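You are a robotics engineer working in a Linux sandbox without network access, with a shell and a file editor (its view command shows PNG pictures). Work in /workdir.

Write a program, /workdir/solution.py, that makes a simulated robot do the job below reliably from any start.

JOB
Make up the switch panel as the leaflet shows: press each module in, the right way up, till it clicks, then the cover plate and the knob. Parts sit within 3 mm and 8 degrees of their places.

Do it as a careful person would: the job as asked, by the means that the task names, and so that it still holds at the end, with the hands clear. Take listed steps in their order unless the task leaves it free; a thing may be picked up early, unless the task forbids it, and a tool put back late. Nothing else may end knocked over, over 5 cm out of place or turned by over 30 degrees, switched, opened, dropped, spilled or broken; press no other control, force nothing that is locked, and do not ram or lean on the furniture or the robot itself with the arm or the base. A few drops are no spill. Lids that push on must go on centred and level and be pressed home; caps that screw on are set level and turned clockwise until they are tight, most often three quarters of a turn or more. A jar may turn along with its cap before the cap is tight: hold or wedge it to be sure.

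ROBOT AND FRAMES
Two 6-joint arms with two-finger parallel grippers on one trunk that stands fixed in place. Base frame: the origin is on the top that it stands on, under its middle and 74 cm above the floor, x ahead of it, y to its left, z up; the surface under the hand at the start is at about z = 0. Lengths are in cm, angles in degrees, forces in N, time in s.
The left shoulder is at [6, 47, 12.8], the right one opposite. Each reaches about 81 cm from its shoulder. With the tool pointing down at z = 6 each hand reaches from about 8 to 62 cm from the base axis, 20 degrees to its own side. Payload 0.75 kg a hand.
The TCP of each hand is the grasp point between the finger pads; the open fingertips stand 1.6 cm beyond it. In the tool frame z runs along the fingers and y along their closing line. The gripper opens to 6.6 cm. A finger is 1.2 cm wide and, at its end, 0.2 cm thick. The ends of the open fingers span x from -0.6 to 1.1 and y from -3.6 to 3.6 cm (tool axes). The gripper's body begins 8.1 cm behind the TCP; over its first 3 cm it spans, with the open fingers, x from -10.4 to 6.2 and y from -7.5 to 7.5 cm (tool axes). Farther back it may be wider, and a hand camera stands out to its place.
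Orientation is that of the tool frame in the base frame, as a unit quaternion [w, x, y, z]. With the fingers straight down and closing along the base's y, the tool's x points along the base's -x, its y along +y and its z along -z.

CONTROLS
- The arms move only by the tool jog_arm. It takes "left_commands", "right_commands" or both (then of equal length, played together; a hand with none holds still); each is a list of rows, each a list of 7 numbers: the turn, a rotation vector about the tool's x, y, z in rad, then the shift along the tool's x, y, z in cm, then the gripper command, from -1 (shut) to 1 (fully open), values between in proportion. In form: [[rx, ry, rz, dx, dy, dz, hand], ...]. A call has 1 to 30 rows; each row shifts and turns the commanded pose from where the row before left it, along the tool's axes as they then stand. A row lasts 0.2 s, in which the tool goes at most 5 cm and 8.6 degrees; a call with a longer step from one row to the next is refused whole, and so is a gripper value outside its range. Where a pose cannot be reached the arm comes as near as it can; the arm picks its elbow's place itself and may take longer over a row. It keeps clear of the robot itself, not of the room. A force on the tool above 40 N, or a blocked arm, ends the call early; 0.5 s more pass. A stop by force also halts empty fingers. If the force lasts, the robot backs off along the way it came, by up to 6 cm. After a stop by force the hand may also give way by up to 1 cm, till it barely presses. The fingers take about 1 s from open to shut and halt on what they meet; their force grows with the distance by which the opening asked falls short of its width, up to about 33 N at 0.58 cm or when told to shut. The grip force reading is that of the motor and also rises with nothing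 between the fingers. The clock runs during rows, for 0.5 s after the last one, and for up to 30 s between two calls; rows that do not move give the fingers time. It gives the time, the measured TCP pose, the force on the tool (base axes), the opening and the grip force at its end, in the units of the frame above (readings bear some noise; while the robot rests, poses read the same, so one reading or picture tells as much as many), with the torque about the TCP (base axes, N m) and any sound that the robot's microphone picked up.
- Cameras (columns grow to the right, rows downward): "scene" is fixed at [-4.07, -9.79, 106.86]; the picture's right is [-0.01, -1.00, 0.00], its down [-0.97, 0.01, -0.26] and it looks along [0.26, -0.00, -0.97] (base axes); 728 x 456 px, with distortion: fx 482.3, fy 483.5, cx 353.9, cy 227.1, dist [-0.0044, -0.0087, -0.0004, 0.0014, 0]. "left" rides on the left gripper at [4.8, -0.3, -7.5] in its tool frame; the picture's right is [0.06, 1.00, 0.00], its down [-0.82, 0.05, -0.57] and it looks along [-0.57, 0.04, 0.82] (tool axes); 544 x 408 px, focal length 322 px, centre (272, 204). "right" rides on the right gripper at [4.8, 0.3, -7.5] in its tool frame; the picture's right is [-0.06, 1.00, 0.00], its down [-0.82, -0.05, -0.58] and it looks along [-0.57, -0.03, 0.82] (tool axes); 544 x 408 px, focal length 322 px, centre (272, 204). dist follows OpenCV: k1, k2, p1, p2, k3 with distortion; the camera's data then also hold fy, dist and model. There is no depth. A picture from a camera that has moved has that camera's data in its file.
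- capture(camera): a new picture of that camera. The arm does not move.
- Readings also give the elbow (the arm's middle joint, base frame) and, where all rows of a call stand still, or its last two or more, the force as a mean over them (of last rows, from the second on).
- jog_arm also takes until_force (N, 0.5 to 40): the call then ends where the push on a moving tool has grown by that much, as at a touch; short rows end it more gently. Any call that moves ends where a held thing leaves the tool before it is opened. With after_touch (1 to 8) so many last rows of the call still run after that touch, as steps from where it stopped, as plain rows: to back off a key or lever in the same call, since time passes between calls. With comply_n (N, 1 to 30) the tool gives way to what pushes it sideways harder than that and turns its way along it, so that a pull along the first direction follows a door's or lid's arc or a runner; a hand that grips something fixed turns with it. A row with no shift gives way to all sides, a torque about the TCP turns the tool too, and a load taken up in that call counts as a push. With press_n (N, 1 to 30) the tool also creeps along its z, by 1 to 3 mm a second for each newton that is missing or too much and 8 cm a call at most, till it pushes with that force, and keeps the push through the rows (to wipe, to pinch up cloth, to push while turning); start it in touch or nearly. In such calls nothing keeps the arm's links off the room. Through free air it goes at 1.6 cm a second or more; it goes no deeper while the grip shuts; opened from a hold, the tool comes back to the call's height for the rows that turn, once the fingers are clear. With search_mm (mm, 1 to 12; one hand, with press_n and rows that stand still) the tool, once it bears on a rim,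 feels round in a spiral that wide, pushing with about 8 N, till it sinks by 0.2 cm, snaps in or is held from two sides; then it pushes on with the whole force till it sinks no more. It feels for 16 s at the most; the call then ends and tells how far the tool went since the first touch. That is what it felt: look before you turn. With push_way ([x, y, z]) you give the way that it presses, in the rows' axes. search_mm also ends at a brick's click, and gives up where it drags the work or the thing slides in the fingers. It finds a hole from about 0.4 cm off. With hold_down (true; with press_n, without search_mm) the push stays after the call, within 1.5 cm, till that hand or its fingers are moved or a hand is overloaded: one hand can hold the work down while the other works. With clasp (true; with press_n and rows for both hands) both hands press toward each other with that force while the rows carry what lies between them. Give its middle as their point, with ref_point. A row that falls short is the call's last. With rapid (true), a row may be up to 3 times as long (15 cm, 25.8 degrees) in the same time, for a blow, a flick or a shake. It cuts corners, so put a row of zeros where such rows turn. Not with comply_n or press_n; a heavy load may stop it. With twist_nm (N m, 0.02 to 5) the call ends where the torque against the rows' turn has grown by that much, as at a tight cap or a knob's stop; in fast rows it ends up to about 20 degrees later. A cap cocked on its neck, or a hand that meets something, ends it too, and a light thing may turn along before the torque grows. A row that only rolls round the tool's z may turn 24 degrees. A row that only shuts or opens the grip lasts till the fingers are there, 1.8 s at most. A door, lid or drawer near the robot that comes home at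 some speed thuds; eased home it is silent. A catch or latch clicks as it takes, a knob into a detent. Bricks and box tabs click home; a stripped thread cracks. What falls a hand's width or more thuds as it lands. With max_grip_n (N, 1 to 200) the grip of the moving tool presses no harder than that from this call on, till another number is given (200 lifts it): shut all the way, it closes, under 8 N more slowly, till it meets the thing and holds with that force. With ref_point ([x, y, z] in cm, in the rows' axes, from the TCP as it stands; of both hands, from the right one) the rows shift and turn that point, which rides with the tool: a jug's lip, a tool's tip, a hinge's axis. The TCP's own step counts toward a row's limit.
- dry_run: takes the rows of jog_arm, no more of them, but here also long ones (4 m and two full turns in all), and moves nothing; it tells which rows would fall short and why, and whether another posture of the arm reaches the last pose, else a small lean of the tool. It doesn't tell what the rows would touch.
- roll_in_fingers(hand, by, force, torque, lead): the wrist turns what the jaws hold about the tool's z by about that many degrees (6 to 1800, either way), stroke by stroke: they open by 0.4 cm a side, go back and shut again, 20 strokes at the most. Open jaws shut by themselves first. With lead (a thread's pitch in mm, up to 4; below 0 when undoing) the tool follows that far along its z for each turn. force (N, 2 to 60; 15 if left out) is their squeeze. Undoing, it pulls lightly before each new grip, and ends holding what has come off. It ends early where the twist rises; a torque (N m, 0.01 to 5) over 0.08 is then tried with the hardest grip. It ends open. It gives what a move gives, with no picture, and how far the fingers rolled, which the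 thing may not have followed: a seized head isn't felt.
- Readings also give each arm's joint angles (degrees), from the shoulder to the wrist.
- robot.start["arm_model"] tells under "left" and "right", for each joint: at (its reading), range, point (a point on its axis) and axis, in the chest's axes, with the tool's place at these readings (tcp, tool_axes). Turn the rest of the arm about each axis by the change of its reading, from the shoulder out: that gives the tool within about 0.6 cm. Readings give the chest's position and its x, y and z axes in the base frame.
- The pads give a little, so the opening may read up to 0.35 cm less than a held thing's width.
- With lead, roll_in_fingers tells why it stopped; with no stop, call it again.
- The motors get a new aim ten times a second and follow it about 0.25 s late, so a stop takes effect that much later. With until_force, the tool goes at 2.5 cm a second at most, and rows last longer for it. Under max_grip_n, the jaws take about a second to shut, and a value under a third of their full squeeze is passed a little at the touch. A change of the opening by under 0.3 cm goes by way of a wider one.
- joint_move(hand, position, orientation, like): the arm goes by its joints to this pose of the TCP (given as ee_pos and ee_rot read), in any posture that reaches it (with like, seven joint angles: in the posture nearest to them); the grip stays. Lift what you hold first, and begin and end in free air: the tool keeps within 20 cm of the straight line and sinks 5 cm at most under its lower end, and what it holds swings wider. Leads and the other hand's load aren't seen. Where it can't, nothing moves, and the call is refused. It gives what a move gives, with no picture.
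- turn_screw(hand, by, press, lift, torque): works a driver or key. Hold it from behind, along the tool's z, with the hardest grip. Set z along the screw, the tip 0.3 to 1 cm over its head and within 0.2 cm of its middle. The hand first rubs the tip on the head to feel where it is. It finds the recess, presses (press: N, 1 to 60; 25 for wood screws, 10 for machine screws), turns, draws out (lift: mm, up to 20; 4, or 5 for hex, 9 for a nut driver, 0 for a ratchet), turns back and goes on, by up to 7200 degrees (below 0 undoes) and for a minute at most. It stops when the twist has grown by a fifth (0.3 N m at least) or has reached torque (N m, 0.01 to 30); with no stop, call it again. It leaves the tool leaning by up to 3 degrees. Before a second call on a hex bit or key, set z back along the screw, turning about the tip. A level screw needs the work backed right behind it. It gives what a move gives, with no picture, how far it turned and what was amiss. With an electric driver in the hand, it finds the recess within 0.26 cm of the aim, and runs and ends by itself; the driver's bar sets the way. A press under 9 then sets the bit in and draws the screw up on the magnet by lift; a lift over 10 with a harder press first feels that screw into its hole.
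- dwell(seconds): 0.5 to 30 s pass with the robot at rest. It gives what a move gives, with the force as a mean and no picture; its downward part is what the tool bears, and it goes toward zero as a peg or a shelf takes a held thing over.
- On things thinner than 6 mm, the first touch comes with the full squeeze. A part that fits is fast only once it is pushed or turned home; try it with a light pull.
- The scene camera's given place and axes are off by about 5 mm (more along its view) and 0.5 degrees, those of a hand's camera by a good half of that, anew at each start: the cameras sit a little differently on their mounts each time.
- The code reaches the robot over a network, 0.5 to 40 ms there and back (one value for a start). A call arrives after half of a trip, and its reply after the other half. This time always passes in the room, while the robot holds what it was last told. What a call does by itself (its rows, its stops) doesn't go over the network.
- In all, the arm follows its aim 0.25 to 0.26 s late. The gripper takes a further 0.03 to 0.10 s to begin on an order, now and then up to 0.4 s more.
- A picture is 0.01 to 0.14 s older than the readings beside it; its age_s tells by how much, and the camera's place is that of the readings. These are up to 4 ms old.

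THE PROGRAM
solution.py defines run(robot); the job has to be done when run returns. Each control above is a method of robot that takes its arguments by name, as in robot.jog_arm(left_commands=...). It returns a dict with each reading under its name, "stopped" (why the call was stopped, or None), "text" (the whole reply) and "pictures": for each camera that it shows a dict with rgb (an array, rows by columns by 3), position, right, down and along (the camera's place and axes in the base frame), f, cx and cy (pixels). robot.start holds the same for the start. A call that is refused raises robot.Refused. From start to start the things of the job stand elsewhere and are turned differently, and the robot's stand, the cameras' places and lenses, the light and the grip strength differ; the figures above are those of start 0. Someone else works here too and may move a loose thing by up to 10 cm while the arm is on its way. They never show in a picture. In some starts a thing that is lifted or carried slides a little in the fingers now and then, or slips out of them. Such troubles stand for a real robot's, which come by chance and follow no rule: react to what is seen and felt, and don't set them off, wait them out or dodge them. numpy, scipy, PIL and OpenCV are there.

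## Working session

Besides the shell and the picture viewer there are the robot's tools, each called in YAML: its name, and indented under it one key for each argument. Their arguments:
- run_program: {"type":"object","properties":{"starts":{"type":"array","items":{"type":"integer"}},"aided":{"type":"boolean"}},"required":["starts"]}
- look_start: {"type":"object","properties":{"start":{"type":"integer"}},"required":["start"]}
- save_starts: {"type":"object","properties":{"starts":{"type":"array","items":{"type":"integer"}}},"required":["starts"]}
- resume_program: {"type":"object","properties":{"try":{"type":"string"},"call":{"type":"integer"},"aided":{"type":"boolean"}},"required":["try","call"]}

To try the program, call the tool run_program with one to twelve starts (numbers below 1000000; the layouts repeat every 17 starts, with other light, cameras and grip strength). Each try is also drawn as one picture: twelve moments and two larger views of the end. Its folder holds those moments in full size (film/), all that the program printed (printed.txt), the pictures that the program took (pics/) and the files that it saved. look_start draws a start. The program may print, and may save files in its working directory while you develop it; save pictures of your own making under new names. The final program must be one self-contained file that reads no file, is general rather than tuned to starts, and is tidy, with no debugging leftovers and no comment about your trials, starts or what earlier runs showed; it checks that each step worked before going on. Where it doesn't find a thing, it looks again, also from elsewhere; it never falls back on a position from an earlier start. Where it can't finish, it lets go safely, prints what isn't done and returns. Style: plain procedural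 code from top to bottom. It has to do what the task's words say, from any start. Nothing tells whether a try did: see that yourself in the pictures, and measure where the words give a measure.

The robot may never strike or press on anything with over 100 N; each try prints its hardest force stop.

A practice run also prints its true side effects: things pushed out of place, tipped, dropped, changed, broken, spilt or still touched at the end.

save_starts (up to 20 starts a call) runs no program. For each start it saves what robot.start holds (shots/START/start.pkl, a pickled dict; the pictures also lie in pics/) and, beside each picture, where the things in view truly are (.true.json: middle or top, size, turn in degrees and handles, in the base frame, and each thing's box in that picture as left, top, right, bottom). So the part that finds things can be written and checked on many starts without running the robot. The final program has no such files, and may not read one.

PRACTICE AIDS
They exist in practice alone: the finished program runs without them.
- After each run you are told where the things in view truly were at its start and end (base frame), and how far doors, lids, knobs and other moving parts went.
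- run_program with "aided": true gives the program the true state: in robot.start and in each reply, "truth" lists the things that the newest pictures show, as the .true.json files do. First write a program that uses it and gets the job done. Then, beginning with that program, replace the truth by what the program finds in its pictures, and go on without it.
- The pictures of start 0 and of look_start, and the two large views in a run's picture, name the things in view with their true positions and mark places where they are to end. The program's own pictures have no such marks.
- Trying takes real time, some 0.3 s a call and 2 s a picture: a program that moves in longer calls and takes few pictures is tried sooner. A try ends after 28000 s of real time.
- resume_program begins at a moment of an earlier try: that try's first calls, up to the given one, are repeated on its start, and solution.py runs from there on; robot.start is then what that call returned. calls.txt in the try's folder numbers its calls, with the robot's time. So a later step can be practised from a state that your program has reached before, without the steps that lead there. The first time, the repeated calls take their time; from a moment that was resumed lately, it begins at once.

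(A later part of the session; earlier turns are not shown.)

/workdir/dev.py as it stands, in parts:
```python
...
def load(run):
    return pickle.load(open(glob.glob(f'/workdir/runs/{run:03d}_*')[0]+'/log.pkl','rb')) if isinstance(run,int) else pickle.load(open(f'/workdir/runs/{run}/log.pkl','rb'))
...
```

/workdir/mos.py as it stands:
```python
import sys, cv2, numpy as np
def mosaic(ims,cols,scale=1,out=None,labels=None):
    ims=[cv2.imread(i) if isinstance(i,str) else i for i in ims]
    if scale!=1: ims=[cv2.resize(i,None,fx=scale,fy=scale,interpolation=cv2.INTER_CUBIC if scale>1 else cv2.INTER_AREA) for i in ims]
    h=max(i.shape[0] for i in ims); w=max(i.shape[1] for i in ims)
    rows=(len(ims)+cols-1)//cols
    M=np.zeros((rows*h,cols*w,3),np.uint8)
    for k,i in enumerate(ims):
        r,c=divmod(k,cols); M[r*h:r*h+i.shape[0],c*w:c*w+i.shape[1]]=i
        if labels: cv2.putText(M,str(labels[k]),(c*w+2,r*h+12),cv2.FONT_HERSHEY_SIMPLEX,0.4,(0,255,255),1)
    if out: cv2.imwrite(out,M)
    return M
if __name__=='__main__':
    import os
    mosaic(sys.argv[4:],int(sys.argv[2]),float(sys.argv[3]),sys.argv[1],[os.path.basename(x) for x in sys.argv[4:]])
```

```bash
cd /workdir && cat src/f_look.py src/g_plan.py
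```

```text
# ---------------------------------------------------------------- looking


def look(arm):
    """A new picture from the hand's camera, with the fingers blanked out."""
    picture = arm["robot"].capture(camera=arm["hand"])["pictures"][arm["hand"]]
    view = make_view(picture, true_camera(arm, arm["q"], arm["errors"]))
    margin = 4 if len(arm["sightings"]) > 3 else 14
    view["free"] = blocked(view, [carry(true_tool(arm), finger) for finger in fingers(arm["width"])], margin)
    return view


def panel_solids(job):
    """The frame with what is in it so far."""
    faces = [(carry(seat(slot), points), paint) for slot in job["slots"] if slot["home"]
             for points, paint in FACES[slot["kind"]]]
    if job["cover_home"]:
        return SOLIDS["cover"] + [(points, paint) for points, paint in faces if paint != "white"]
    holes = [hole for hole, slot in zip(SOLIDS["frame"][1:], job["slots"]) if not slot["home"]]
    return SOLIDS["frame"][:1] + holes + faces


def viewpoints(job, arm, count):
    """Tool poses that look at the frame and together tell most about the errors of the arm."""
    bodies, centre, options = obstacles(job, arm), job["frame"][:3, 3], []
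    x, y, _ = centre - shoulder(arm)
    for distance, roll, (tilt, bearing) in itertools.product(
            (19, 27), range(-150, 151, 50), [(0, 0), (20, 0), (35, 0), (45, 0), (22, 90), (22, -90), (15, 180), (35, 45), (35, -45)]):
        tool = turned(z=np.degrees(np.arctan2(y, x)) + bearing) @ turned(y=180 - tilt) @ turned(z=bearing + roll)
        ray = carry(tool, (-0.42, 0, 0.91))
        tool[:3, 3] = centre - distance * ray - carry(tool, arm["mount"][:3, 3])
        q = angles(arm, tool)
        if ray[2] < -0.55 and tool[2, 3] > CARRY_HEIGHT and in_range(q, 5) and room_for(arm, bodies, tool, finger_skin(6.6)) > 4:
            seen = inverse(true_camera(arm, q, np.zeros(12))) @ job["frame"]
            slopes = [gap(true_camera(arm, q, step) @ seen, job["frame"]) * 100 for step in np.eye(12) * 0.01]
            slopes = np.vstack([slopes, np.eye(6)[2:]]).T / SIGHTING_NOISE[:, None]
            options.append((tool, slopes.T @ slopes, q[5]))
    known, chosen = np.diag(np.r_[ERROR_SIZES, FRAME_DOUBT] ** -2.0), []
    while options and len(chosen) < count:
        chosen.append(options.pop(int(np.argmax([np.linalg.slogdet(known + told)[1] for _, told, _ in options]))))
        known = known + chosen[-1][1]
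    return [tool for tool, _, _ in sorted(chosen, key=lambda option: option[2])]


ERROR_SIZES = np.array([0.7, 0.7, 0.7, 2, 2, 2, 0.3, 0.3, 0.3, 0.3, 0.3, 0.3])
FRAME_DOUBT = np.array([1.5, 1.5, 1.5, 0.05])
SIGHTING_NOISE = np.array([0.12, 0.12, 0.1, 0.04, 0.04, 0.04])


def solve_errors(job):
    """Errors of both arms, and the frame's pose, that agree best with all sightings of the frame."""
    def frame(values):
        return moved(*values[25:]) @ job["frame_in_scene"] @ turned(z=values[24])

    def misses(values):
        result = [values / np.r_[ERROR_SIZES, ERROR_SIZES, FRAME_DOUBT]]
        for arm, errors in zip(job["arms"], (values[:12], values[12:24])):
            result += [gap(true_camera(arm, q, errors) @ seen, frame(values)) / SIGHTING_NOISE for q, seen in arm["sightings"]]
        return np.concatenate(result)

    found = least_squares(misses, np.r_[job["arms"][0]["errors"], job["arms"][1]["errors"], six(
        inverse(job["frame_in_scene"]) @ job["frame"])[2], gap(job["frame"], job["frame_in_scene"])[3:]],
        loss="soft_l1", f_scale=2, max_nfev=12).x
    job["arms"][0]["errors"], job["arms"][1]["errors"], job["frame"] = found[:12], found[12:24], frame(found)


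def calibrate(job, arm):
    """Learn how far the joint readings and the camera's mount are off, by looking at the frame from several sides."""
    for tool in viewpoints(job, arm, 7):
        if not travel(job, arm, tool):
            continue
        view, frame, solids = look(arm), job["frame"], panel_solids(job)
        starts = [frame @ pose((0, 0, yaw), (0, 0, z)) for yaw in (-6, -3, 0, 3, 6) for z in (-1.5, 0, 1.5)]
        start = best_shift(view, solids, starts, view["free"], 64 if len(arm["sightings"]) < 3 else 20)
        seen, share = fit_edges(view, solids, frame, frame, (9, 9, 9, 5, 5, 5), view["free"], start, (10, 8, 6, 4, 3, 2, 2))
        trace("sighting", arm["hand"], share, gap(seen, frame))
        if share > 0.6:
            arm["sightings"].append((arm["q"], inverse(view["place"]) @ seen))
            solve_errors(job)
    return len(arm["sightings"]) > 3


def place_of(part):
    return carry(part["place"], middle(part["kind"]))


def notice_parts(job, view, arm=None):
    """Bring the list of loose parts up to date with a picture."""
    hulls = fixture_hulls(job) + [hull for other in job["arms"] if other is not arm for hull in arm_hulls(other)]
    covers = [part for part in job["parts"] if part["kind"] == "cover"]
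    free = blocked(view, hulls + [part_hull("cover", part["place"]) for part in covers], 2)
    found, kept = find_parts(view, free), covers
    for old in job["parts"]:
        if old["kind"] == "cover":
            continue
        same = [new for new in found if norm(place_of(new) - place_of(old)) < 2.5]
        if same and old["range"] < 0.7 * same[0]["range"] and norm(place_of(same[0]) - place_of(old)) < 1.2:
            found = [new for new in found if new is not same[0]]
            kept.append(old)
        elif not same:
            around = carry(inverse(view["place"]), place_of(old) + disc(2.5, 0))
            plain_to_see = around[:, 2].min() > 3 and sample(free, pixels(view, around)[None]).min() > 0.99
            if not plain_to_see or norm(around.mean(0)) / view["f"] > 1.2 * max(old["range"], 0.08):
                kept.append(old)
    job["parts"] = kept + found


def look_from_above(job):
    """A new picture from the scene camera, with both arms drawn back."""
    picture = job["robot"].capture(camera="scene")["pictures"]["scene"]
    view = make_view(picture, moved(*gap(job["frame"], job["frame_in_scene"])[3:]) @ given_place(picture))
    view["free"] = blocked(view, [hull for arm in job["arms"] for hull in arm_hulls(arm)], 1)
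    return view


def find_cover(job, view):
    score, place = match_plate(view, blocked(view, [carry(job["frame"], block((-10.4, 10.4), (-7.8, 7.8), (-FRAME_TOP, 1.3)))], 1), 2.4, cover_weights)
    place = place @ moved(z=-0.8)
    place, share = fit_edges(view, SOLIDS["cover"], place, place, (0.1, 0.1, 3, 1, 1, 0.05), view["free"], reaches=(4, 3, 2))
    trace("cover", score, share, six(place))
    if score > 0.3 and share > 0.5:
        job["parts"] = [part for part in job["parts"] if part["kind"] != "cover"]
        job["parts"].append({"kind": "cover", "place": place, "range": 0.25, "clear": 1.0})
        job["rests"] = [moved(z=-place[2, 3]) @ place]


def see_panel(job, view, target, kind, places):
    """Where a target on the frame shows in a picture, past a part at any of these places; None if it doesn't."""
    free = blocked(view, [np.vstack([carry(place, body) for place in places]) for body in BODIES[kind]], 4)
    solids, near = panel_solids(job), job["frame"] @ moved(*target[:2, 3])
    start = best_shift(view, solids, [job["frame"]], free, 12)
    frame, share = fit_edges(view, solids, job["frame"], near, (0.3, 0.3, 0.5, 0.3, 0.3, 0.2), free, start)
    trace("panel", share, gap(frame @ inverse(job["frame"]) @ near, near))
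    return frame @ target if share > 0.4 else None


def see_held(arm, view, sunk=False):
    """Bring the pose of the held part in the fingers up to date. False if it doesn't show there."""
    held, tool = arm["held"], true_tool(arm)
    solids = (FACES if sunk else SOLIDS)[held["kind"]]
    expected, pivot = tool @ held["in_hand"], tool @ moved(TIP[0], 0, 0.5)
    slack, reaches = (1.0, 1.5 if sunk else 6, 1.0, 0.4, 0.15, 0.4), (8, 6, 4, 3, 2, 2)
    place, share = fit_edges(view, solids, expected, pivot, slack, view["free"], reaches=reaches)
    if share < 0.6:
        starts = [pivot @ pose((0, pitch, 0), (0, 0, z)) @ inverse(pivot) @ expected
                  for pitch in range(-30, 31, 10) for z in (-0.3, 0.3, 0.9)]
        start = best_shift(view, solids, starts, view["free"], 30)
        other = fit_edges(view, solids, start, pivot, slack, view["free"], reaches=reaches)
        place, share = other if other[1] > share + 0.05 else (place, share)
    trace("held", share, six(inverse(pivot) @ place @ inverse(expected) @ pivot))
    held["in_hand"] = inverse(tool) @ place
    return share > 0.35


def vantage(job, spot):
    """An arm, and a pose of its tool, from which the hand's camera has a good view of a spot."""
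    bodies, options = obstacles(job), []
    for arm, tilt, roll in itertools.product(job["arms"], (0, 20, 40), range(-135, 136, 45)):
        x, y, _ = spot - shoulder(arm)
        tool = turned(z=np.degrees(np.arctan2(y, x))) @ turned(y=180 - tilt) @ turned(z=roll)
        ray = carry(tool, (-0.35, 0, 0.94))
        tool[:3, 3] = spot - 27 * ray - carry(tool, arm["mount"][:3, 3])
        if tool[2, 3] > CARRY_HEIGHT and in_range(angles(arm, tool), 5) and room_for(arm, bodies, tool, finger_skin(FULL_OPENING)) > 2:
            options.append((ray[2] + np.hypot(x, y) / 100 + abs(roll) / 2000, arm, tool))
    return min(options, key=lambda option: option[0], default=(0, None, None))[1:]


def take_turn(job, arm):
    for other in job["arms"]:
        if other is not arm:
            park(job, other)


def search(job, kind):
    """Look for a part of this kind: from above, with the arms drawn aside in turn, then all over the table from near."""
    for swing in (0, 45, -45):
        for arm in job["arms"]:
            park(job, arm, swing)
        view = look_from_above(job)
        if not job["cover_home"]:
            find_cover(job, view)
        notice_parts(job, view)
        if any(part["kind"] == kind for part in job["parts"]):
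            return True
    spots = [place_of(part) for part in job["parts"] if part["range"] > 0.12]
    spots += [np.array([x, y * (-1) ** row, 1.5]) for row, x in enumerate((2, 18, 34, 50)) for y in range(-48, 49, 16)]
    for spot in spots:
        arm, tool = vantage(job, spot)
        if arm:
            take_turn(job, arm)
            arm["opening"] = FULL_OPENING
            if travel(job, arm, tool):
                notice_parts(job, look(arm), arm)
        if any(part["kind"] == kind for part in job["parts"]):
            return True
    return False

# ---------------------------------------------------------------- choosing a hand, a grip and a way

MOVE_COST = 5.0


def grip(level, yaw, lean, depth, width, cost=0.0):
    """A way to hold a part. The fingers close along its y, turned by yaw, and reach by depth past a level of it."""
    tool = moved(z=level) @ turned(z=yaw) @ turned(y=180 + lean) @ moved(*-TIP + (0, 0, depth))
    return {"tool": tool, "width": width, "cost": cost}


def grips(kind):
    if kind == "cover":
        return [grip(0.62, yaw, lean, 0.32, 2.7) for yaw in (0, 180) for lean in range(-24, 25, 8)]
    if kind == "knob":
        return [grip(0.8, yaw, lean, 0.5, 2.36) for yaw in range(0, 360, 30) for lean in range(-180, 180, 15)]
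    found = []
    for yaw, cost in ((0, 0), (180, 0), (90, 1.5), (270, 1.5)):
        plate, body = (2 * half_width(kind) - 0.05, 2 * half_width(kind) - 0.25) if yaw % 180 else (4.5, 3.6)
        found += [grip(2.62, yaw, lean, depth, plate, cost + 1.4 - depth)
                  for lean in range(-56, 57, 8) for depth in (1.4, 0.8, 0.4)]
        found += [grip(0.9, yaw, lean, 0.8, body, cost) for lean in range(124, 237, 8)]
    return found


def strain(arm, tools):
    """How awkward each pose is for the arm, with the way down to it; infinite where it can't be taken."""
    low, high = angles(arm, tools), angles(arm, hover(tools))
    tilt = np.degrees(np.arccos(np.clip(-tools[..., 2, 2], -1, 1)))
    corners = np.array([(-10.4, 0, -8.1, 1), (6.8, 0, -6.6, 1), (-0.2, 0, 1.6, 1), (0.75, 0, 1.6, 1)])
    over_table = np.all(tools[..., 2, :] @ corners.T > (0.8, 0.8, -0.05, -0.05), axis=-1)
    cost = ((tilt / 17) ** 2 + np.maximum(0, 55 - np.minimum(low, high)[..., 2]) / 10
            + np.maximum(0, abs(low[..., 5]) - 120) / 40 + np.maximum(0, 35 - low[..., 4]) / 10)
    usable = in_range(low, 3) & in_range(high, 3) & over_table & (tilt < 58) & (abs(tools[..., 2, 1]) < 0.2)
    return np.where(usable, cost, np.inf)


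def crowding(job, arm, bodies, tool, opening):
    """How near to other things the hand comes there and on the way down; infinite if it touches."""
    skin = finger_skin(opening)
    tips = min(distances(bodies, carry(at, skin)).min() for at in (tool, moved(z=RISE / 2) @ tool))
    room = min(room_for(arm, bodies, at, skin[skin[:, 2] < -3]) for at in (tool, moved(z=RISE) @ tool, hover(tool)))
    if min(tips, room) < 0.05:
        return np.inf
    failures = sum(norm(gap(tool, other)[3:]) < 2.5 and norm(gap(tool, other)[:3]) < 20 for other in job["failed"])
    return 8 * max(0, 0.4 - tips) + 2 * max(0, 1.5 - room) + 3 * failures


def free_places(bodies, kind, attitudes):
    """Poses on clear spots of the table, as near to both arms as may be."""
    spots = block(np.arange(4, 50, 2), np.arange(-36, 37, 2), (0,))
    room = distances(bodies, spots + (0, 0, 1))
    far = np.hypot(spots[:, 0] - 6, abs(spots[:, 1]) + 47) - 1.5 * np.minimum(room, 10)
    chosen = []
    for spot in spots[np.argsort(far)][room[np.argsort(far)] > 4.6]:
        if len(chosen) < 10 and all(norm(spot - other) > 6 for other in chosen):
            chosen.append(spot)
    rests = [resting(kind, turned(z=yaw) @ attitude, 0, 0) for yaw in range(0, 360, 30) for attitude in attitudes]
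    return [moved(*spot) @ rest for spot in chosen for rest in rests]


def plan(job, part, goals, holder=None, by_stages=False):
    """Cost, arm, grip and end of the first move in the cheapest chain that brings a part to one of the goals.

    By stages, the part may be put down on the way, to be taken by the other hand or in another grip.
    """
    kind, bodies = part["kind"], obstacles(job, but=part)
    attitudes = [np.eye(4)] + (list(LYING[shape_of(kind)][:-1]) if by_stages and part["place"][2, 2] < 0.9 else [])
    places = np.array(goals + (free_places(bodies, kind, attitudes) if by_stages else []) + [part["place"]])
    options = grips(kind)
    tools = places @ np.array([option["tool"] for option in options])[:, None]
    hands = [(arm, option) for arm in job["arms"] for option in options]
    costs = np.vstack([strain(arm, tools) for arm in job["arms"]]) + [[option["cost"] / 2] for _, option in hands]
    checked = set()
    if holder:
        hands.append((holder, {"tool": inverse(part["in_hand"]), "width": part["width"]}))
        costs[:, -1] = np.inf
        costs = np.vstack([costs, np.r_[strain(holder, places[:-1] @ hands[-1][1]["tool"]), 0]])
        checked.add((len(hands) - 1, len(places) - 1))
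    leans = np.array([option["tool"][2, 2] for _, option in hands])
    costs[leans > -np.cos(np.radians(36)), :len(goals)] = np.inf
    while True:
        left = np.where(np.arange(len(places)) < len(goals), 0, np.inf)
        for _ in range(4 if by_stages else 1):
            onward = costs[:, :-1] + left[:-1]
            totals = costs + onward.min(1)[:, None] + MOVE_COST
            left[len(goals):] = totals.min(0)[len(goals):]
        if left[-1] == np.inf:
            return np.inf, None, None, None
        chain, at = [], len(places) - 1
        while at >= len(goals):
            hand = int(totals[:, at].argmin())
            chain += [(hand, at), (hand, int(onward[hand].argmin()))]
            at = chain[-1][1]
        if checked.issuperset(chain):
            end = chain[1][1]
            return (left[-1], *hands[chain[0][0]], goals[end] if end < len(goals) else places[end])
        for hand, at in set(chain) - checked:
            arm, option = hands[hand]
            play = 0.6 if at < len(goals) or kind == "cover" else 1.4
            costs[hand, at] += crowding(job, arm, bodies, places[at] @ option["tool"], option["width"] + play)
        checked.update(chain)


def best_plan(job, parts, goals, holder=None):
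    """The plan, and the part, that is cheapest of all."""
    plans = [(*plan(job, part, goals, holder), part) for part in parts]
    if min(option[0] for option in plans) > 2 * MOVE_COST + 1 and parts[0]["kind"] != "cover":
        plans += [(*plan(job, part, goals, holder, True), part) for part in parts]
    return min(plans, key=lambda option: option[0])
```

```bash
cd /workdir && cat src/h_job.py harness.py dev.py resume.py; cat t17.py
```

```text
# ---------------------------------------------------------------- handling

ROUGH = np.array([1.5, 1.5, 1.5, 0.12, 0.12, 0.2])


def still_holds(arm):
    """False once the part has left the fingers."""
    if arm["held"] and arm["width"] < arm["held"]["width"] - 0.9:
        trace("LOST", arm["held"]["kind"], arm["width"], carry(true_tool(arm), TIP))
        arm["held"] = None
    return bool(arm["held"])


def find_again(job, arm, planned):
    """The planned part as the hand's camera now shows it, or None if it isn't there like that."""
    kind, view = planned["kind"], look(arm)
    job["parts"] = [part for part in job["parts"] if part is not planned]
    if kind == "cover":
        start = best_shift(view, SOLIDS[kind], [planned["place"] @ turned(z=z) for z in (-2, 0, 2)], view["free"], 30)
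        place, share = fit_edges(view, SOLIDS[kind], planned["place"], planned["place"], (0.3, 0.3, 3, 1, 1, 0.2),
                                 view["free"], start)
        trace("cover seen", share, gap(place, planned["place"]))
        job["parts"] += [dict(planned, place=place)] * (share > 0.5)
    else:
        notice_parts(job, view, arm)
    for part in job["parts"]:
        if part["kind"] == kind and norm(place_of(part) - place_of(planned)) < 2.5:
            turns = {"knob": range(0, 360, 5), "blank": (0, 180), "amber": (0, 180)}.get(kind, (0,))
            part["place"] = min((part["place"] @ turned(z=turn) for turn in turns),
                                key=lambda place: norm(gap(place, planned["place"])[:3]))
            if norm(gap(part["place"], planned["place"])[:3]) < 15:
                return part
    return None


def pick(job, arm, planned, grip):
    """Take hold of a part. False if it isn't there as planned, or the fingers miss it."""
    kind = planned["kind"]
    take_turn(job, arm)
    arm["opening"] = min(FULL_OPENING, grip["width"] + 1.6)
    part = find_again(job, arm, planned) if travel(job, arm, hover(planned["place"] @ grip["tool"])) else None
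    if not part or not glide(arm, moved(z=RISE) @ part["place"] @ grip["tool"], 2.0):
        return False
    job["parts"] = [other for other in job["parts"] if other is not part]
    view = look(arm)
    place, share = fit_edges(view, SOLIDS[kind], part["place"], moved(*place_of(part)),
                             (0.3, 0.3, 0.01 if kind == "knob" else 3, 0.3, 0.3, 0.2), view["free"], reaches=(10, 6, 4, 3, 2))
    trace("near", share, gap(place, part["place"]), six(place))
    if share < 0.45:
        notice_parts(job, view, arm)
        return False
    tool = place @ grip["tool"]
    if not (settle(arm, moved(z=RISE) @ tool, TIP, 2 * ROUGH) and glide(arm, tool, 1.0)
            and settle(arm, tool, TIP, ROUGH * (1, 1, 1, 1, 1, 0.5))):
        return False
    set_opening(arm, 0)
    trace("width", arm["width"], grip["width"], gap(true_tool(arm), tool))
    if not -0.6 < arm["width"] - grip["width"] < 0.2:
        set_opening(arm, grip["width"] + 1.6)
        return False
    in_hand = inverse(true_tool(arm)) @ place
    in_hand[:3, :3], in_hand[1, 3] = inverse(grip["tool"])[:3, :3], 0
    arm["held"] = {"kind": kind, "place": place, "in_hand": in_hand, "width": grip["width"]}
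    return True


def let_go(arm, play):
    set_opening(arm, arm["held"]["width"] + play)
    arm["held"] = None


def put_down(job, arm, place):
    """Stand the held part on the table."""
    held = arm["held"]
    if not travel(job, arm, hover(place @ inverse(held["in_hand"]))):
        return
    see_held(arm, look(arm))
    tool = place @ inverse(held["in_hand"])
    if glide(arm, moved(z=RISE) @ tool, 2.0) and glide(arm, moved(z=0.6) @ tool, 1.0):
        dip(arm, true_tool(arm)[2, 3] - tool[2, 3] + 0.3)
        if still_holds(arm):
            let_go(arm, 1.4)
            job["parts"].append({"kind": held["kind"], "place": place, "range": 0.1, "clear": 1.0})


def sight_target(job, arm, target, sunk=False):
    """Where a pose on the frame lies as the hand's camera now shows it; None if panel or held part don't show."""
    view, held = look(arm), arm["held"]
    if not see_held(arm, view, sunk):
        return None
    return see_panel(job, view, target, held["kind"], [true_tool(arm) @ held["in_hand"]])


def line_up(job, arm, step, target):
    """Hold the part over its target so that the shoulder alone can lower it in. Gives the target as seen, or None."""
    held, goal = arm["held"], None
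    for attempt in range(6):
        goal = sight_target(job, arm, target)
        if goal is None:
            return None
        entering = goal @ moved(z=step["entry"]) @ inverse(held["in_hand"])
        over = swung(arm, entering, step["over"] - step["entry"])
        miss = gap(true_tool(arm) @ held["in_hand"], over @ held["in_hand"])
        trace("miss", miss)
        if max(abs(miss) / step["tolerance"]) < 1.4:
            break
        if not in_range(angles(arm, entering), 0) or norm(miss[3:]) > 0.6 and not glide(arm, over, 1.2):
            return None
        if not settle(arm, over, held["in_hand"][:3, 3], step["tolerance"]):
            return None
    return goal


def set_in(job, arm, step, target):
    """Lower the held part into its place and let go of it. False if it doesn't go in."""
    held = arm["held"]
    for attempt in range(3):
        tool = job["frame"] @ target @ moved(z=step["release"]) @ inverse(held["in_hand"])
        goal = line_up(job, arm, step, target) if travel(job, arm, hover(tool)) else None
        if goal is None:
            return False
        dip(arm, (inverse(goal) @ true_tool(arm) @ held["in_hand"])[2, 3] - step["release"] + 0.1)
        goal = sight_target(job, arm, target, sunk=True) if still_holds(arm) else None
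        if goal is None:
            return False
        miss = carry(inverse(goal) @ true_tool(arm) @ held["in_hand"], step["top"]) - step["top"]
        trace("lowered", miss, six(inverse(goal) @ true_tool(arm) @ held["in_hand"])[:3], arm["reply"][arm["hand"] + "_force"])
        if miss[2] < step["caught"] and norm(miss[:2]) < 0.35:
            let_go(arm, 0.6)
            return True
    return False


def see_set(job, arm, step, target):
    """The target and the pose of the part that has been set in there, as the hand's camera shows them.

    The pose is None if the part doesn't show there.
    """
    kind = step["kind"]
    set_opening(arm, 5)
    view, goal = look(arm), job["frame"] @ target
    seen = see_panel(job, view, target, kind, [goal, goal @ moved(z=step["entry"])])
    goal = goal if seen is None else seen
    slack = (2, 2, 0.01 if kind == "knob" else 2, *2 * [0.4 if kind == "cover" else 0.1], 0.5)
    fits = [fit_edges(view, FACES[kind], goal @ pose((0, tilt, 0), (0, 0, z)), goal, slack, view["free"], reaches=(8, 6, 4, 3, 2))
            for z in np.linspace(0, step["entry"], 5) for tilt in ((-3, 0, 3) if kind == "cover" else (0,))]
    place, share = max(fits, key=lambda fit: fit[1])
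    trace("lies", share, six(inverse(goal) @ place))
    return goal, place if share > 0.5 else None


def press(arm, spot, opening, forces, slides=()):
    """Press straight down on a spot with the fingertips, harder and harder till something snaps. True if it did.

    The fingertips then rub through the given slides, with the last force.
    """
    tool = true_tool(arm)
    tool[:3, 3] += spot + (0, 0, 0.6) - carry(tool, TIP)
    down, snapped = (-tool[2, :3]).tolist(), False
    set_opening(arm, opening)
    going = (glide(arm, moved(z=RISE - 0.6) @ tool, 2.0) and glide(arm, tool, 1.0)
             and settle(arm, tool, TIP, ROUGH * (2, 2, 2, 1, 1, 1.5)))
    for force in forces:
        if going and not snapped:
            going = send(arm, [arm["aim"]] * 7, press_n=force, push_way=down)
            snapped = any(sound in (arm["reply"].get("heard") or "") for sound in ("snap", "click"))
            trace("press", force, carry(true_tool(arm), TIP) - spot, arm["reply"][arm["hand"] + "_force"])
    if going and len(slides):
        arm["aim"], touching = arm["q"] + lead(arm, arm["q"], np.zeros(6)), true_tool(arm)
        follow(arm, [moved(*slide) @ touching for slide in slides], press_n=forces[-1], push_way=down)
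        trace("rubbed", carry(true_tool(arm), TIP) - spot, arm["reply"][arm["hand"] + "_force"])
    arm["aim"] = arm["q"].copy()
    glide(arm, moved(z=RISE + 1) @ true_tool(arm), 1.5, 0.0)
    reset_aim(arm)
    return snapped


def press_home(job, arm, step, target):
    """Press a part that has been set in till it is home. A cover plate that rides on the modules is first slid off."""
    kind, snapped, presses = step["kind"], False, 0
    glide(arm, moved(z=RISE + 0.5) @ true_tool(arm), 1.5)
    for attempt in range(7):
        goal, place = see_set(job, arm, step, target)
        if place is None:
            return False
        highest = carry(inverse(goal) @ place, np.vstack(BODIES[kind]) * (1, 1, 0))[:, 2].max()
        if (inverse(goal) @ place)[2, 3] < 0.2 and (snapped or presses == 3):
            return True
        if kind == "cover" and highest > 0.7:
            back = (goal - place)[:3, 3] * (1, 1, 0)
            slides = [back * share for share in (0.3, 0.6, 1)] + list(back + np.tile(disc(0.3, 0, count=10), (2, 1)))
            press(arm, carry(place, step["top"]), 0, (3, 4), slides)
        elif presses < 3:
            presses += 1
            snapped = press(arm, carry(place, step["top"]), 2.0 if kind == "regulator" else 0, (8, 14, 20, 26, 30))
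    return False


def do_step(job, step):
    """Fetch a part of the step's kind, set it in and press it home."""
    kind = step["kind"]
    goals = [job["frame"] @ target @ moved(z=step["clear"]) for target in step["targets"]]
    for attempt in range(16):
        holder = next((arm for arm in job["arms"] if still_holds(arm)), None)
        if not holder and not any(part["kind"] == kind for part in job["parts"]) and not search(job, kind):
            return False
        parts = [holder["held"]] if holder else [part for part in job["parts"] if part["kind"] == kind]
        cost, arm, grip, end, part = best_plan(job, parts, goals, holder)
        if arm is None:
            trace("NO PLAN", kind, [part["place"][:2, 3] for part in parts])
            return False
        target = next((target for target, goal in zip(step["targets"], goals) if goal is end), None)
        trace("plan", kind, cost, arm["hand"], "held" if holder else part["place"][:2, 3], grip["width"], six(grip["tool"] @ turned(y=180)), end[:3, 3])
        if not holder:
            if not pick(job, arm, part, grip):
                job["failed"].append(part["place"] @ grip["tool"])
                rise(arm)
        elif target is None:
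            put_down(job, arm, end)
        elif not set_in(job, arm, step, target):
            job["failed"].append(end @ grip["tool"])
        elif press_home(job, arm, step, target):
            return True
    return False


# ---------------------------------------------------------------- the job


def list_steps(job):
    """For each part in turn: its targets on the frame, the spot to press on, and how exactly to line it up.

    The heights over the target tell where it is lined up (over), where it meets its place (entry),
    how far it is lowered (release) and how far it must have come to be let go (caught).
    """
    steps = []
    for slot in job["slots"]:
        turns = (0, 180) if slot["kind"] in ("blank", "amber") else (0,)
        top = SOLIDS[slot["kind"]][2 if slot["kind"] in ("plain", "red", "amber") else 1][0][:, 2].max()
        steps.append({"kind": slot["kind"], "slot": slot, "targets": [seat(slot) @ turned(z=turn) for turn in turns],
                      "over": 3.8, "entry": 2.5, "caught": 1.95, "release": 1.4, "clear": 1.4, "top": (0, 0, top),
                      "tolerance": np.array([1.2, 1.2, 1.0, 0.06, 0.06, 0.25])})
    steps.append({"kind": "cover", "targets": [np.eye(4), turned(z=180)],
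                  "over": 1.9, "entry": 0.85, "caught": 1.4, "release": 0.5, "clear": 1.5, "top": (0, 0, 0.8),
                  "tolerance": np.array([0.6, 0.6, 0.25, 0.05, 0.05, 0.25])})
    regulator = next(seat(slot) for slot in job["slots"] if slot["kind"] == "regulator") @ moved(z=FACE_HEIGHT)
    steps.append({"kind": "knob", "targets": [regulator @ turned(z=turn) for turn in range(0, 360, 30)],
                  "over": 1.9, "entry": 1.1, "caught": 0.85, "release": 0.45, "clear": 0.7, "top": (0, 0, 1.6),
                  "tolerance": np.array([1.5, 1.5, 20, 0.04, 0.04, 0.25])})
    return steps


def begin(robot):
    job = {"robot": robot, "arms": [make_arm(robot, hand) for hand in ("left", "right")], "parts": [], "rests": [],
           "slots": [dict(slot, home=False) for slot in leaflet_slots()], "cover_home": False, "failed": [],
           "frame": np.eye(4), "frame_in_scene": np.eye(4)}
    for arm in job["arms"]:
        reset_aim(arm)
        start = true_tool(arm)
        near = drawn_in(arm, start, 25, 27)
        follow(arm, sweep(arm, start, near))
        follow(arm, sweep(arm, near, pose((0, 180, 0), shoulder(arm) * (1, 1, 0) + (25, 0, 27))))
    view = look_from_above(job)
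    score, frame = match_plate(view, view["free"], FRAME_TOP, frame_weights)
    frame, share = fit_edges(view, SOLIDS["frame"][:1], frame, frame, (0.01, 0.01, 3, 1, 1, 0.01), view["free"], reaches=(4, 3, 2))
    job["frame"] = job["frame_in_scene"] = frame
    job["leaflet"] = find_leaflet(view, view["free"], frame)[1]
    trace("frame", score, share, six(frame))
    for arm in job["arms"]:
        calibrate(job, arm)
        park(job, arm)
        trace("errors", arm["errors"], six(job["frame"]))
    job["leaflet"] = moved(*gap(job["frame"], frame)[3:]) @ job["leaflet"]
    view = look_from_above(job)
    find_cover(job, view)
    notice_parts(job, view)
    trace("parts", [(part["kind"], *part["place"][:2, 3].round().tolist()) for part in job["parts"]])
    return job


def run(robot):
    job = begin(robot)
    for step in list_steps(job):
        trace("STEP", step["kind"])
        if not do_step(job, step):
            print("Not done:", step["kind"])
            break
        if "slot" in step:
            step["slot"]["home"] = True
        job["cover_home"] |= step["kind"] == "cover"
    for arm in job["arms"]:
        park(job, arm)


# ---- practice harness
import pickle as _pickle, time as _time, traceback as _tb
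np.set_printoptions(precision=2, suppress=True, linewidth=220)
_LOG, _STATE = [], {"t": 0.0, "n": 0}
_KNOWN = ("stopped", "text", "time_s", "pictures", "truth", "chest", "left_", "right_", "left j", "right j")
def extras(reply):
    return {k: v for k, v in reply.items() if not k.startswith(_KNOWN) or k == "stopped" and v}
def trace(*a):
    line = f"{_STATE['n']:4d} {_STATE['t']:6.1f} " + " ".join(f"{x:.2f}" if isinstance(x, float) else str(x) for x in a)
    open("trace.txt", "a").write(line + "\n")
class _Robot:
    def __init__(self, robot): self._r = robot; self.start = robot.start; self.Refused = robot.Refused
    def __getattr__(self, name):
        def call(**k):
            r = getattr(self._r, name)(**k); _STATE["n"] += 1; _STATE["t"] = r.get("time_s", _STATE["t"]); _STATE["last"] = r
            if r.get("stopped"): trace("STOPPED", name, r["stopped"])
            if name != "capture" and extras(r): trace("extra", extras(r))
            return r
        return call
_look, _follow, _run, _begin, _above = look, follow, run, begin, look_from_above
def _keep(view, **k):
    job = _STATE.get("job")
    _LOG.append(dict(k, tag="view", n=_STATE["n"], truth=_STATE["last"].get("truth"), rgb=cv2.imencode(".png", view["rgb"].astype(np.uint8))[1], free=cv2.imencode(".png", (view["free"] * 255).astype(np.uint8))[1],
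        cam={key: view[key] for key in ("f", "fy", "cx", "cy", "dist", "place") if key in view},
        job=job and _pickle.dumps({key: v for key, v in job.items() if key not in ("robot", "arms")}), arms=job and _pickle.dumps([{key: v for key, v in a.items() if key not in ("robot", "reply")} for a in job["arms"]])))
    return view
def look(arm): return _keep(_look(arm), hand=arm["hand"])
def look_from_above(job, *a, **k): _STATE["job"] = job; return _keep(_above(job, *a, **k), hand=None)
def follow(arm, path, learn=0.0, **k):
    q0, learned, known = arm["q"].copy(), arm["learned"].copy(), arm["aim_known"]; ok = _follow(arm, path, learn, **k); h = arm["hand"]
    _LOG.append(dict(tag="move", n=_STATE["n"], hand=h, q0=q0, q=arm["q"].copy(), aim=arm["aim"].copy(), path=[angles(arm, t) - arm["errors"][:6] for t in path], learn=learn, learned=learned, ok=ok, known=known, k=k, held=bool(arm["held"]), force=arm["reply"][h + "_force"], moment=arm["reply"][h + "_moment"]))
    return ok
def run(robot):
    t = _time.time(); c = _time.process_time()
    try: _run(_Robot(robot))
    except Exception: print(_tb.format_exc()); trace(_tb.format_exc())
    finally:
        _pickle.dump(_LOG, open("log.pkl", "wb")); print(f"wall {_time.time() - t:.0f} cpu {_time.process_time() - c:.0f} sim {_STATE['t']:.0f} calls {_STATE['n']}")
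import pickle, json, time, sys, glob
for f in sorted(glob.glob('/workdir/src/[a-y]_*.py')): exec(compile(open(f).read(),f,'exec'))
from mos import mosaic
np.set_printoptions(precision=2,suppress=True,linewidth=200)
def show(view,items,sc=2,free=None,im=None):
    if im is None: im=cv2.resize(view['rgb'].astype(np.uint8)[...,::-1],None,fx=sc,fy=sc,interpolation=cv2.INTER_CUBIC)
    for solids,place in items:
        pts,n,_=outline(view,solids,inverse(view['place'])@place,view['free'] if free is None else free)
        for q in (world_pixels(view,carry(place,pts))+0.5)*sc-0.5: cv2.circle(im,tuple(np.round(q*8).astype(int)),8,(0,255,255),-1,cv2.LINE_AA,3)
    return im
def trace(*a): print(*[f'{x:.2f}' if isinstance(x,float) else x for x in a])
def load(run):
    return pickle.load(open(glob.glob(f'/workdir/runs/{run:03d}_*')[0]+'/log.pkl','rb')) if isinstance(run,int) else pickle.load(open(f'/workdir/runs/{run}/log.pkl','rb'))
def views(L): return {e['n']:e for e in L if e['tag']=='view'}
def restore(e):
    v=make_view(dict(e['cam'],rgb=cv2.imdecode(e['rgb'],1)),e['cam']['place']); v['free']=cv2.imdecode(e['free'],0).astype(np.float32)/255
    job=pickle.loads(e['job']); job['arms']=pickle.loads(e['arms']); arm=[a for a in job['arms'] if a['hand']==e['hand']]
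    return v,job,(arm[0] if arm else None)
def sheet(L,ns,cols=4,sc=0.9,out='v/a.png'):
    V=views(L); ims=[]
    for n in ns:
        im=cv2.imdecode(V[n]['rgb'],1)[...,::-1]; im=np.ascontiguousarray(cv2.resize(im,(544,408)) if im.shape[1]!=544 else im); cv2.putText(im,str(n),(5,18),0,0.6,(0,0,255),2); ims.append(im)
    mosaic(ims,cols,sc,out)
import sys,pickle,base64,subprocess
run,n=sys.argv[1],int(sys.argv[2]); subprocess.run(['bash','build.sh'])
e=[e for e in pickle.load(open(f'runs/{run}/log.pkl','rb')) if e['tag']=='view' and e['n']==n][0]
blob=base64.b64encode(pickle.dumps((e['job'],e['arms']))).decode()
open('solution.py','a').write(f'''
import base64
_steps=list_steps
def begin(robot):
    j,a=_pickle.loads(base64.b64decode("{blob}")); job=_pickle.loads(j); job["robot"]=robot; job["arms"]=_pickle.loads(a)
    for arm in job["arms"]: arm["robot"]=robot; arm.setdefault("heard","")
    _STATE["job"]=job; _STATE["n"]={n}
    for arm in job["arms"]: send(arm,[arm["aim"]])
    return job
def list_steps(job):
    return [s for s in _steps(job) if not ("slot" in s and s["slot"]["home"] or s["kind"]=="cover" and job["cover_home"])]
'''+(open(sys.argv[3]).read() if len(sys.argv)>3 else ''))
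exec(open('dev.py').read())
PAN=pickle.load(open('pan.pkl','rb'))
class R: pass
NAME={'plain':'plain','red-l':'red','blank':'blank','fan r':'regulator','black':'charger','amber':'amber','socke':'socket','grey ':'knob','white':'cover'}
def mkjob(i):
    r=R(); r.start=pickle.load(open(f'shots/{i}/start.pkl','rb')); F,C,Lf,th=PAN[i]
    job=dict(arms=[make_arm(r,h) for h in ('left','right')],frame=F,leaflet=Lf,slots=[dict(s,home=False) for s in leaflet_slots()],cover_home=False,failed=[])
    job['parts']=[dict(kind=NAME[x['name'][:5]],place=pose((0,0,x['yaw']),(*x['centre'][:2],x['foot_top_z'][0]))) for x in th if x['name'][:5] in NAME]
    job['rests']=[moved(z=-p['place'][2,3])@p['place'] for p in job['parts'] if p['kind']=='cover']
    for a in job['arms']: a['q']=angles(a,pose((0,180,0),shoulder(a)*(1,1,0)+(25,0,27)))
    return job
if __name__=='__main__':
  for i in map(int,sys.argv[1:]):
    job=mkjob(i); t=time.time(); out=[]
    for st in list_steps(job):
        kind=st['kind']; goals=[job['frame']@x@moved(z=st['clear']) for x in st['targets']]; P=[p for p in job['parts'] if p['kind']==kind]
        if P:
            c,a,g,end,p=best_plan(job,P,goals); job['parts']=[q for q in job['parts'] if q is not p]
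            out.append(f"{kind[:3]}:NONE{p['place'][:2,3]}" if a is None else f"{a['hand'][0]}{c-5:.0f}/{np.degrees(np.arccos(-g['tool'][2,2])):.0f}"+('x' if abs(g['tool'][0,1])>.9 and kind!='knob' else '')+('' if any(end is g for g in goals) else f'R{end[0,3]:.0f},{end[1,3]:.0f}'))
        if 'slot' in st: st['slot']['home']=True
        job['cover_home']|=kind=='cover'
    print(i,f'{time.time()-t:.0f}s',*out,flush=True)
```

save_starts:
  starts: [24,25,26,27]

```text
shots/24: start.pkl, pics/000_scene.true.json, pics/000_right.true.json, pics/000_left.true.json
shots/25: start.pkl, pics/000_scene.true.json, pics/000_right.true.json, pics/000_left.true.json
shots/26: start.pkl, pics/000_scene.true.json, pics/000_right.true.json, pics/000_left.true.json
shots/27: start.pkl, pics/000_scene.true.json, pics/000_right.true.json, pics/000_left.true.json
```

```bash
cd /workdir && ls runs | tr '\n' ' '; echo; cat t24.py; python3 t24.py 2>&1 | cut -c1-330 | head -20; cat t27.py | head -50
```

```text
002_start16 003_start0 004_start0 005_start1 006_start0 007_start0 008_start0 009_start0 009_start1 010_start2 010_start3 011_start0 011_start3 012_start3 013_start3 014_start10 014_start11 014_start4 014_start5 014_start6 014_start7 014_start8 014_start9 015_start11 
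from dev import *
import re
for run in sorted(glob.glob('runs/014*')):
    L=load(run[5:]); M={e['n']:e for e in L if e['tag']=='move'}; last=-9
    for line in open(run+'/trace.txt'):
        if 'out of reach' in line:
            n=int(line.split()[0])
            if n>last+1:
                m=max(k for k in M if k<=n); e=M[m]; arm={'side':1 if e['hand']=='right' else -1}; t=links(arm,e['q'])[2]
                print(run[5:],n,m,e['hand'],e['q'],'r %.1f z %.1f'%(norm((t[:3,3]-shoulder(arm))[:2]),t[2,3]),re.search(r'row \d+: (.*?)\)',line).group(1))
            last=n
014_start10 200 200 right [ 81.38 -20.38 151.56   4.27  64.3   10.4 ] r 12.5 z 4.0 the arm would meet the robot's body; short by 0.4 cm and 0.0 degrees
014_start7 173 173 right [ -17.92  -26.7   149.63    2.23   57.61 -113.91] r 16.9 z 6.0 the arm would meet the robot's body; short by 0.6 cm and 0.0 degrees
014_start7 263 263 right [-17.84 -26.7  149.12   2.04  59.18  67.11] r 16.7 z 6.2 the arm would meet the robot's body; short by 0.7 cm and 0.0 degrees
014_start7 341 332 right [ -12.55  -27.27  147.13    3.96   64.74 -108.6 ] r 16.1 z 7.4 the arm would meet the robot's body; short by 0.3 cm and 1.0 degrees
014_start7 370 370 right [-12.91 -26.49 146.38   4.15  68.27  70.97] r 15.2 z 7.6 the arm would meet the robot's body; short by 0.4 cm and 0.0 degrees
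014_start7 422 422 right [-31.83 -18.81 145.26  23.39  78.37  50.75] r 14.9 z 8.4 the arm would meet the robot's body; short by 0.5 cm and 1.0 degrees
014_start8 207 207 right [134.47 -41.04 146.88  -0.42  74.56 134.47] r 13.6 z 11.2 the arm would meet the robot's body; short by 1.6 cm and 0.0 degrees
014_start8 209 207 right [134.47 -41.04 146.88  -0.42  74.56 134.47] r 13.6 z 11.2 the arm would meet the robot's body; short by 0.7 cm and 2.0 degrees
014_start8 245 244 left [  0.39 -20.68 102.3   -2.14 100.16  -3.51] r 24.1 z 27.4 the arm is stretched; short by 1.1 cm and 2.0 degrees
014_start8 261 261 left [ 69.03  -4.38 113.6    6.25  59.8  152.24] r 35.9 z 13.8 the arm would meet the other arm; short by 0.5 cm and 3.0 degrees
014_start8 263 263 left [ 75.16  -4.96 115.26   0.65  57.51 174.83] r 35.7 z 13.2 joint 6 at its end (1 is at the shoulder
014_start9 249 249 right [ 74.39 -38.5  148.06  -3.87  72.23 -98.75] r 13.7 z 10.0 the arm would meet the robot's body; short by 1.2 cm and 0.0 degrees
014_start9 251 249 right [ 74.39 -38.5  148.06  -3.87  72.23 -98.75] r 13.7 z 10.0 the arm would meet the robot's body; short by 0.6 cm and 2.0 degrees
014_start9 261 259 right [ 74.08 -38.69 147.91  -3.86  72.57 -98.29] r 13.7 z 10.1 the arm would meet the robot's body; short by 0.5 cm and 1.0 degrees
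014_start9 338 338 right [ 88.92  53.15  13.89 -11.74 111.49  55.14] r 55.7 z 18.1 the arm is stretched; short by 4.2 cm and 2.0 degrees
014_start9 353 352 left [  1.44 -20.09 102.39  -0.97  96.84   4.99] r 25.4 z 27.1 the arm would meet the other arm; short by 1.5 cm and 5.0 degrees
014_start9 381 381 left [106.74 -46.56 120.99  -3.31 102.97 175.31] r 12.2 z 25.9 joint 6 at its end (1 is at the shoulder
from dev import *
import plot,re
from scipy.optimize import differential_evolution
D=pickle.load(open('runs/015_start11/dry.pkl','rb')); arm={'side':1}; T=[];SW=[]
for swing,path,text in D:
    m=re.search(r"\(row (\d+): the arm would meet the robot's body; short by ([\d.]+)",text)
    if m and int(m.group(1))>2 and path[0][2,3]<10:
        k=int(m.group(1))-1; d=(path[k-1]-path[k])[:3,3]/0.8; T.append(moved(*d*min(float(m.group(2)),1.2))@path[k]); SW.append(swing)
T=np.array(T); SW=np.array(SW); print(len(T))
def f(p,T=T):
    r0,slope,ztop,ty,tx,bz,by,bx0,bx1,gy,gz=p
    pts=np.array([(x,s*y,z) for s in(-1,1) for x,y,z in ((0.28-tx,3.3+ty,1.6),(0.28+tx,3.3+ty,1.6),(bx0,by,bz),(bx1,by,bz))]+[(0,gy,gz),(0,-gy,gz)])
    P=np.einsum('nij,kj->nki',T[:,:3,:3],pts)+T[:,None,:3,3]
    P=np.concatenate([P,(P[:,:4]+P[:,[2,3,6,7]])/2],1) if 0 else P
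    r=np.hypot(P[...,0]-6,P[...,1]+47)
    return np.maximum((r-(r0-slope*P[...,2]))/np.hypot(1,slope),P[...,2]-ztop).min(1)
res=differential_evolution(lambda p:np.mean(np.log1p((f(p)/0.3)**2)),[(10,20),(0,1.5),(6,25),(0,0.3),(0.5,0.6),(-9,-2),(3,9),(-5,0),(0,5),(0,9),(-20,-8)],seed=0,maxiter=250,popsize=14,tol=1e-4)
print(res.x,res.fun); e=f(res.x); print(np.percentile(e,[1,5,25,50,75,95,99]))
for s in (-25,30,70,125): print(s,np.percentile(e[SW==s],[5,25,50,75,95]))
Q=angles(arm,T); tilt=np.degrees(np.arccos(-T[:,2,2])); rad=T[:,:3,3]-shoulder(arm); rad[:,2]=0; rad/=np.linalg.norm(rad,axis=1)[:,None]; out=np.degrees(np.arcsin((T[:,:3,2]*rad).sum(1)))
plot.grid([plot.panel([(Q[:,5],e)],'e vs roll',line=False),plot.panel([(out,e)],'e vs outward',line=False),plot.panel([(Q[:,2],e)],'e vs elbow',line=False)],3,'v/a.png')
```

```bash
cd /workdir && cat > t28.py <<'E'
from dev import *
for a,b in ((7,24),(8,25),(9,26),(10,27)):
    for s in (a,b):
        T=json.load(open(f'shots/{s}/pics/000_scene.true.json')); T=T if isinstance(T,list) else T.get('things',T)
        out=[]
        for t in T:
            c=t.get('centre') or t.get('middle') or t.get('top')
            r=min(np.hypot(c[0]-6,c[1]-47),np.hypot(c[0]-6,c[1]+47))
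            if r<20 or 'frame' in t['name']: out.append(f"{t['name'][:8]} {c[0]:.1f},{c[1]:.1f} r{r:.1f} yaw{t.get('yaw',0):.0f}")
        print(s,len(T),out)
E
python3 t28.py; grep -h -m1 "out of reach" runs/014_start7/trace.txt | cut -c1-400; python3 t27.py
```

```text
7 16 ['plain ro 4.6,-27.6 r19.5 yaw-43', 'red-lit  22.1,-52.3 r16.9 yaw-85']
24 16 ['plain ro 4.6,-27.6 r19.5 yaw-43', 'red-lit  22.1,-52.3 r16.9 yaw-85']
8 16 ['plain ro 7.0,-34.8 r12.2 yaw-11', 'amber la 12.8,-29.4 r18.9 yaw-116', 'red-lit  -4.0,-37.4 r13.9 yaw-179']
25 16 ['plain ro 7.0,-34.8 r12.2 yaw-11', 'amber la 12.8,-29.4 r18.9 yaw-116', 'red-lit  -4.0,-37.4 r13.9 yaw-179']
9 16 ['red-lit  10.0,-33.4 r14.2 yaw-6']
26 16 ['red-lit  10.0,-33.4 r14.2 yaw-6']
10 16 ['amber la 11.5,-28.1 r19.7 yaw-88', 'red-lit  6.7,-35.2 r11.8 yaw-111']
27 16 ['amber la 11.5,-28.1 r19.7 yaw-88', 'red-lit  6.7,-35.2 r11.8 yaw-111']
 173  312.8 extra {'right hand out of reach, approached as far as the arm can': "row 1 (row 1: the arm would meet the robot's body; short by 0.6 cm and 0.0 degrees)"}
502
[ 12.     0.    11.36   0.19   0.5   -5.55   5.67  -2.19   2.35   7.86 -10.47] 1.1835705883628842
[-1.69 -1.14 -0.37  0.01  0.3   1.65  3.65]
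-25 [-0.67 -0.12  0.16  0.38  0.91]
30 [-0.56 -0.1   0.1   0.25  0.91]
70 [-1.52 -0.97 -0.45 -0.07  0.83]
125 [-0.62 -0.3   0.    0.6   3.09]
```

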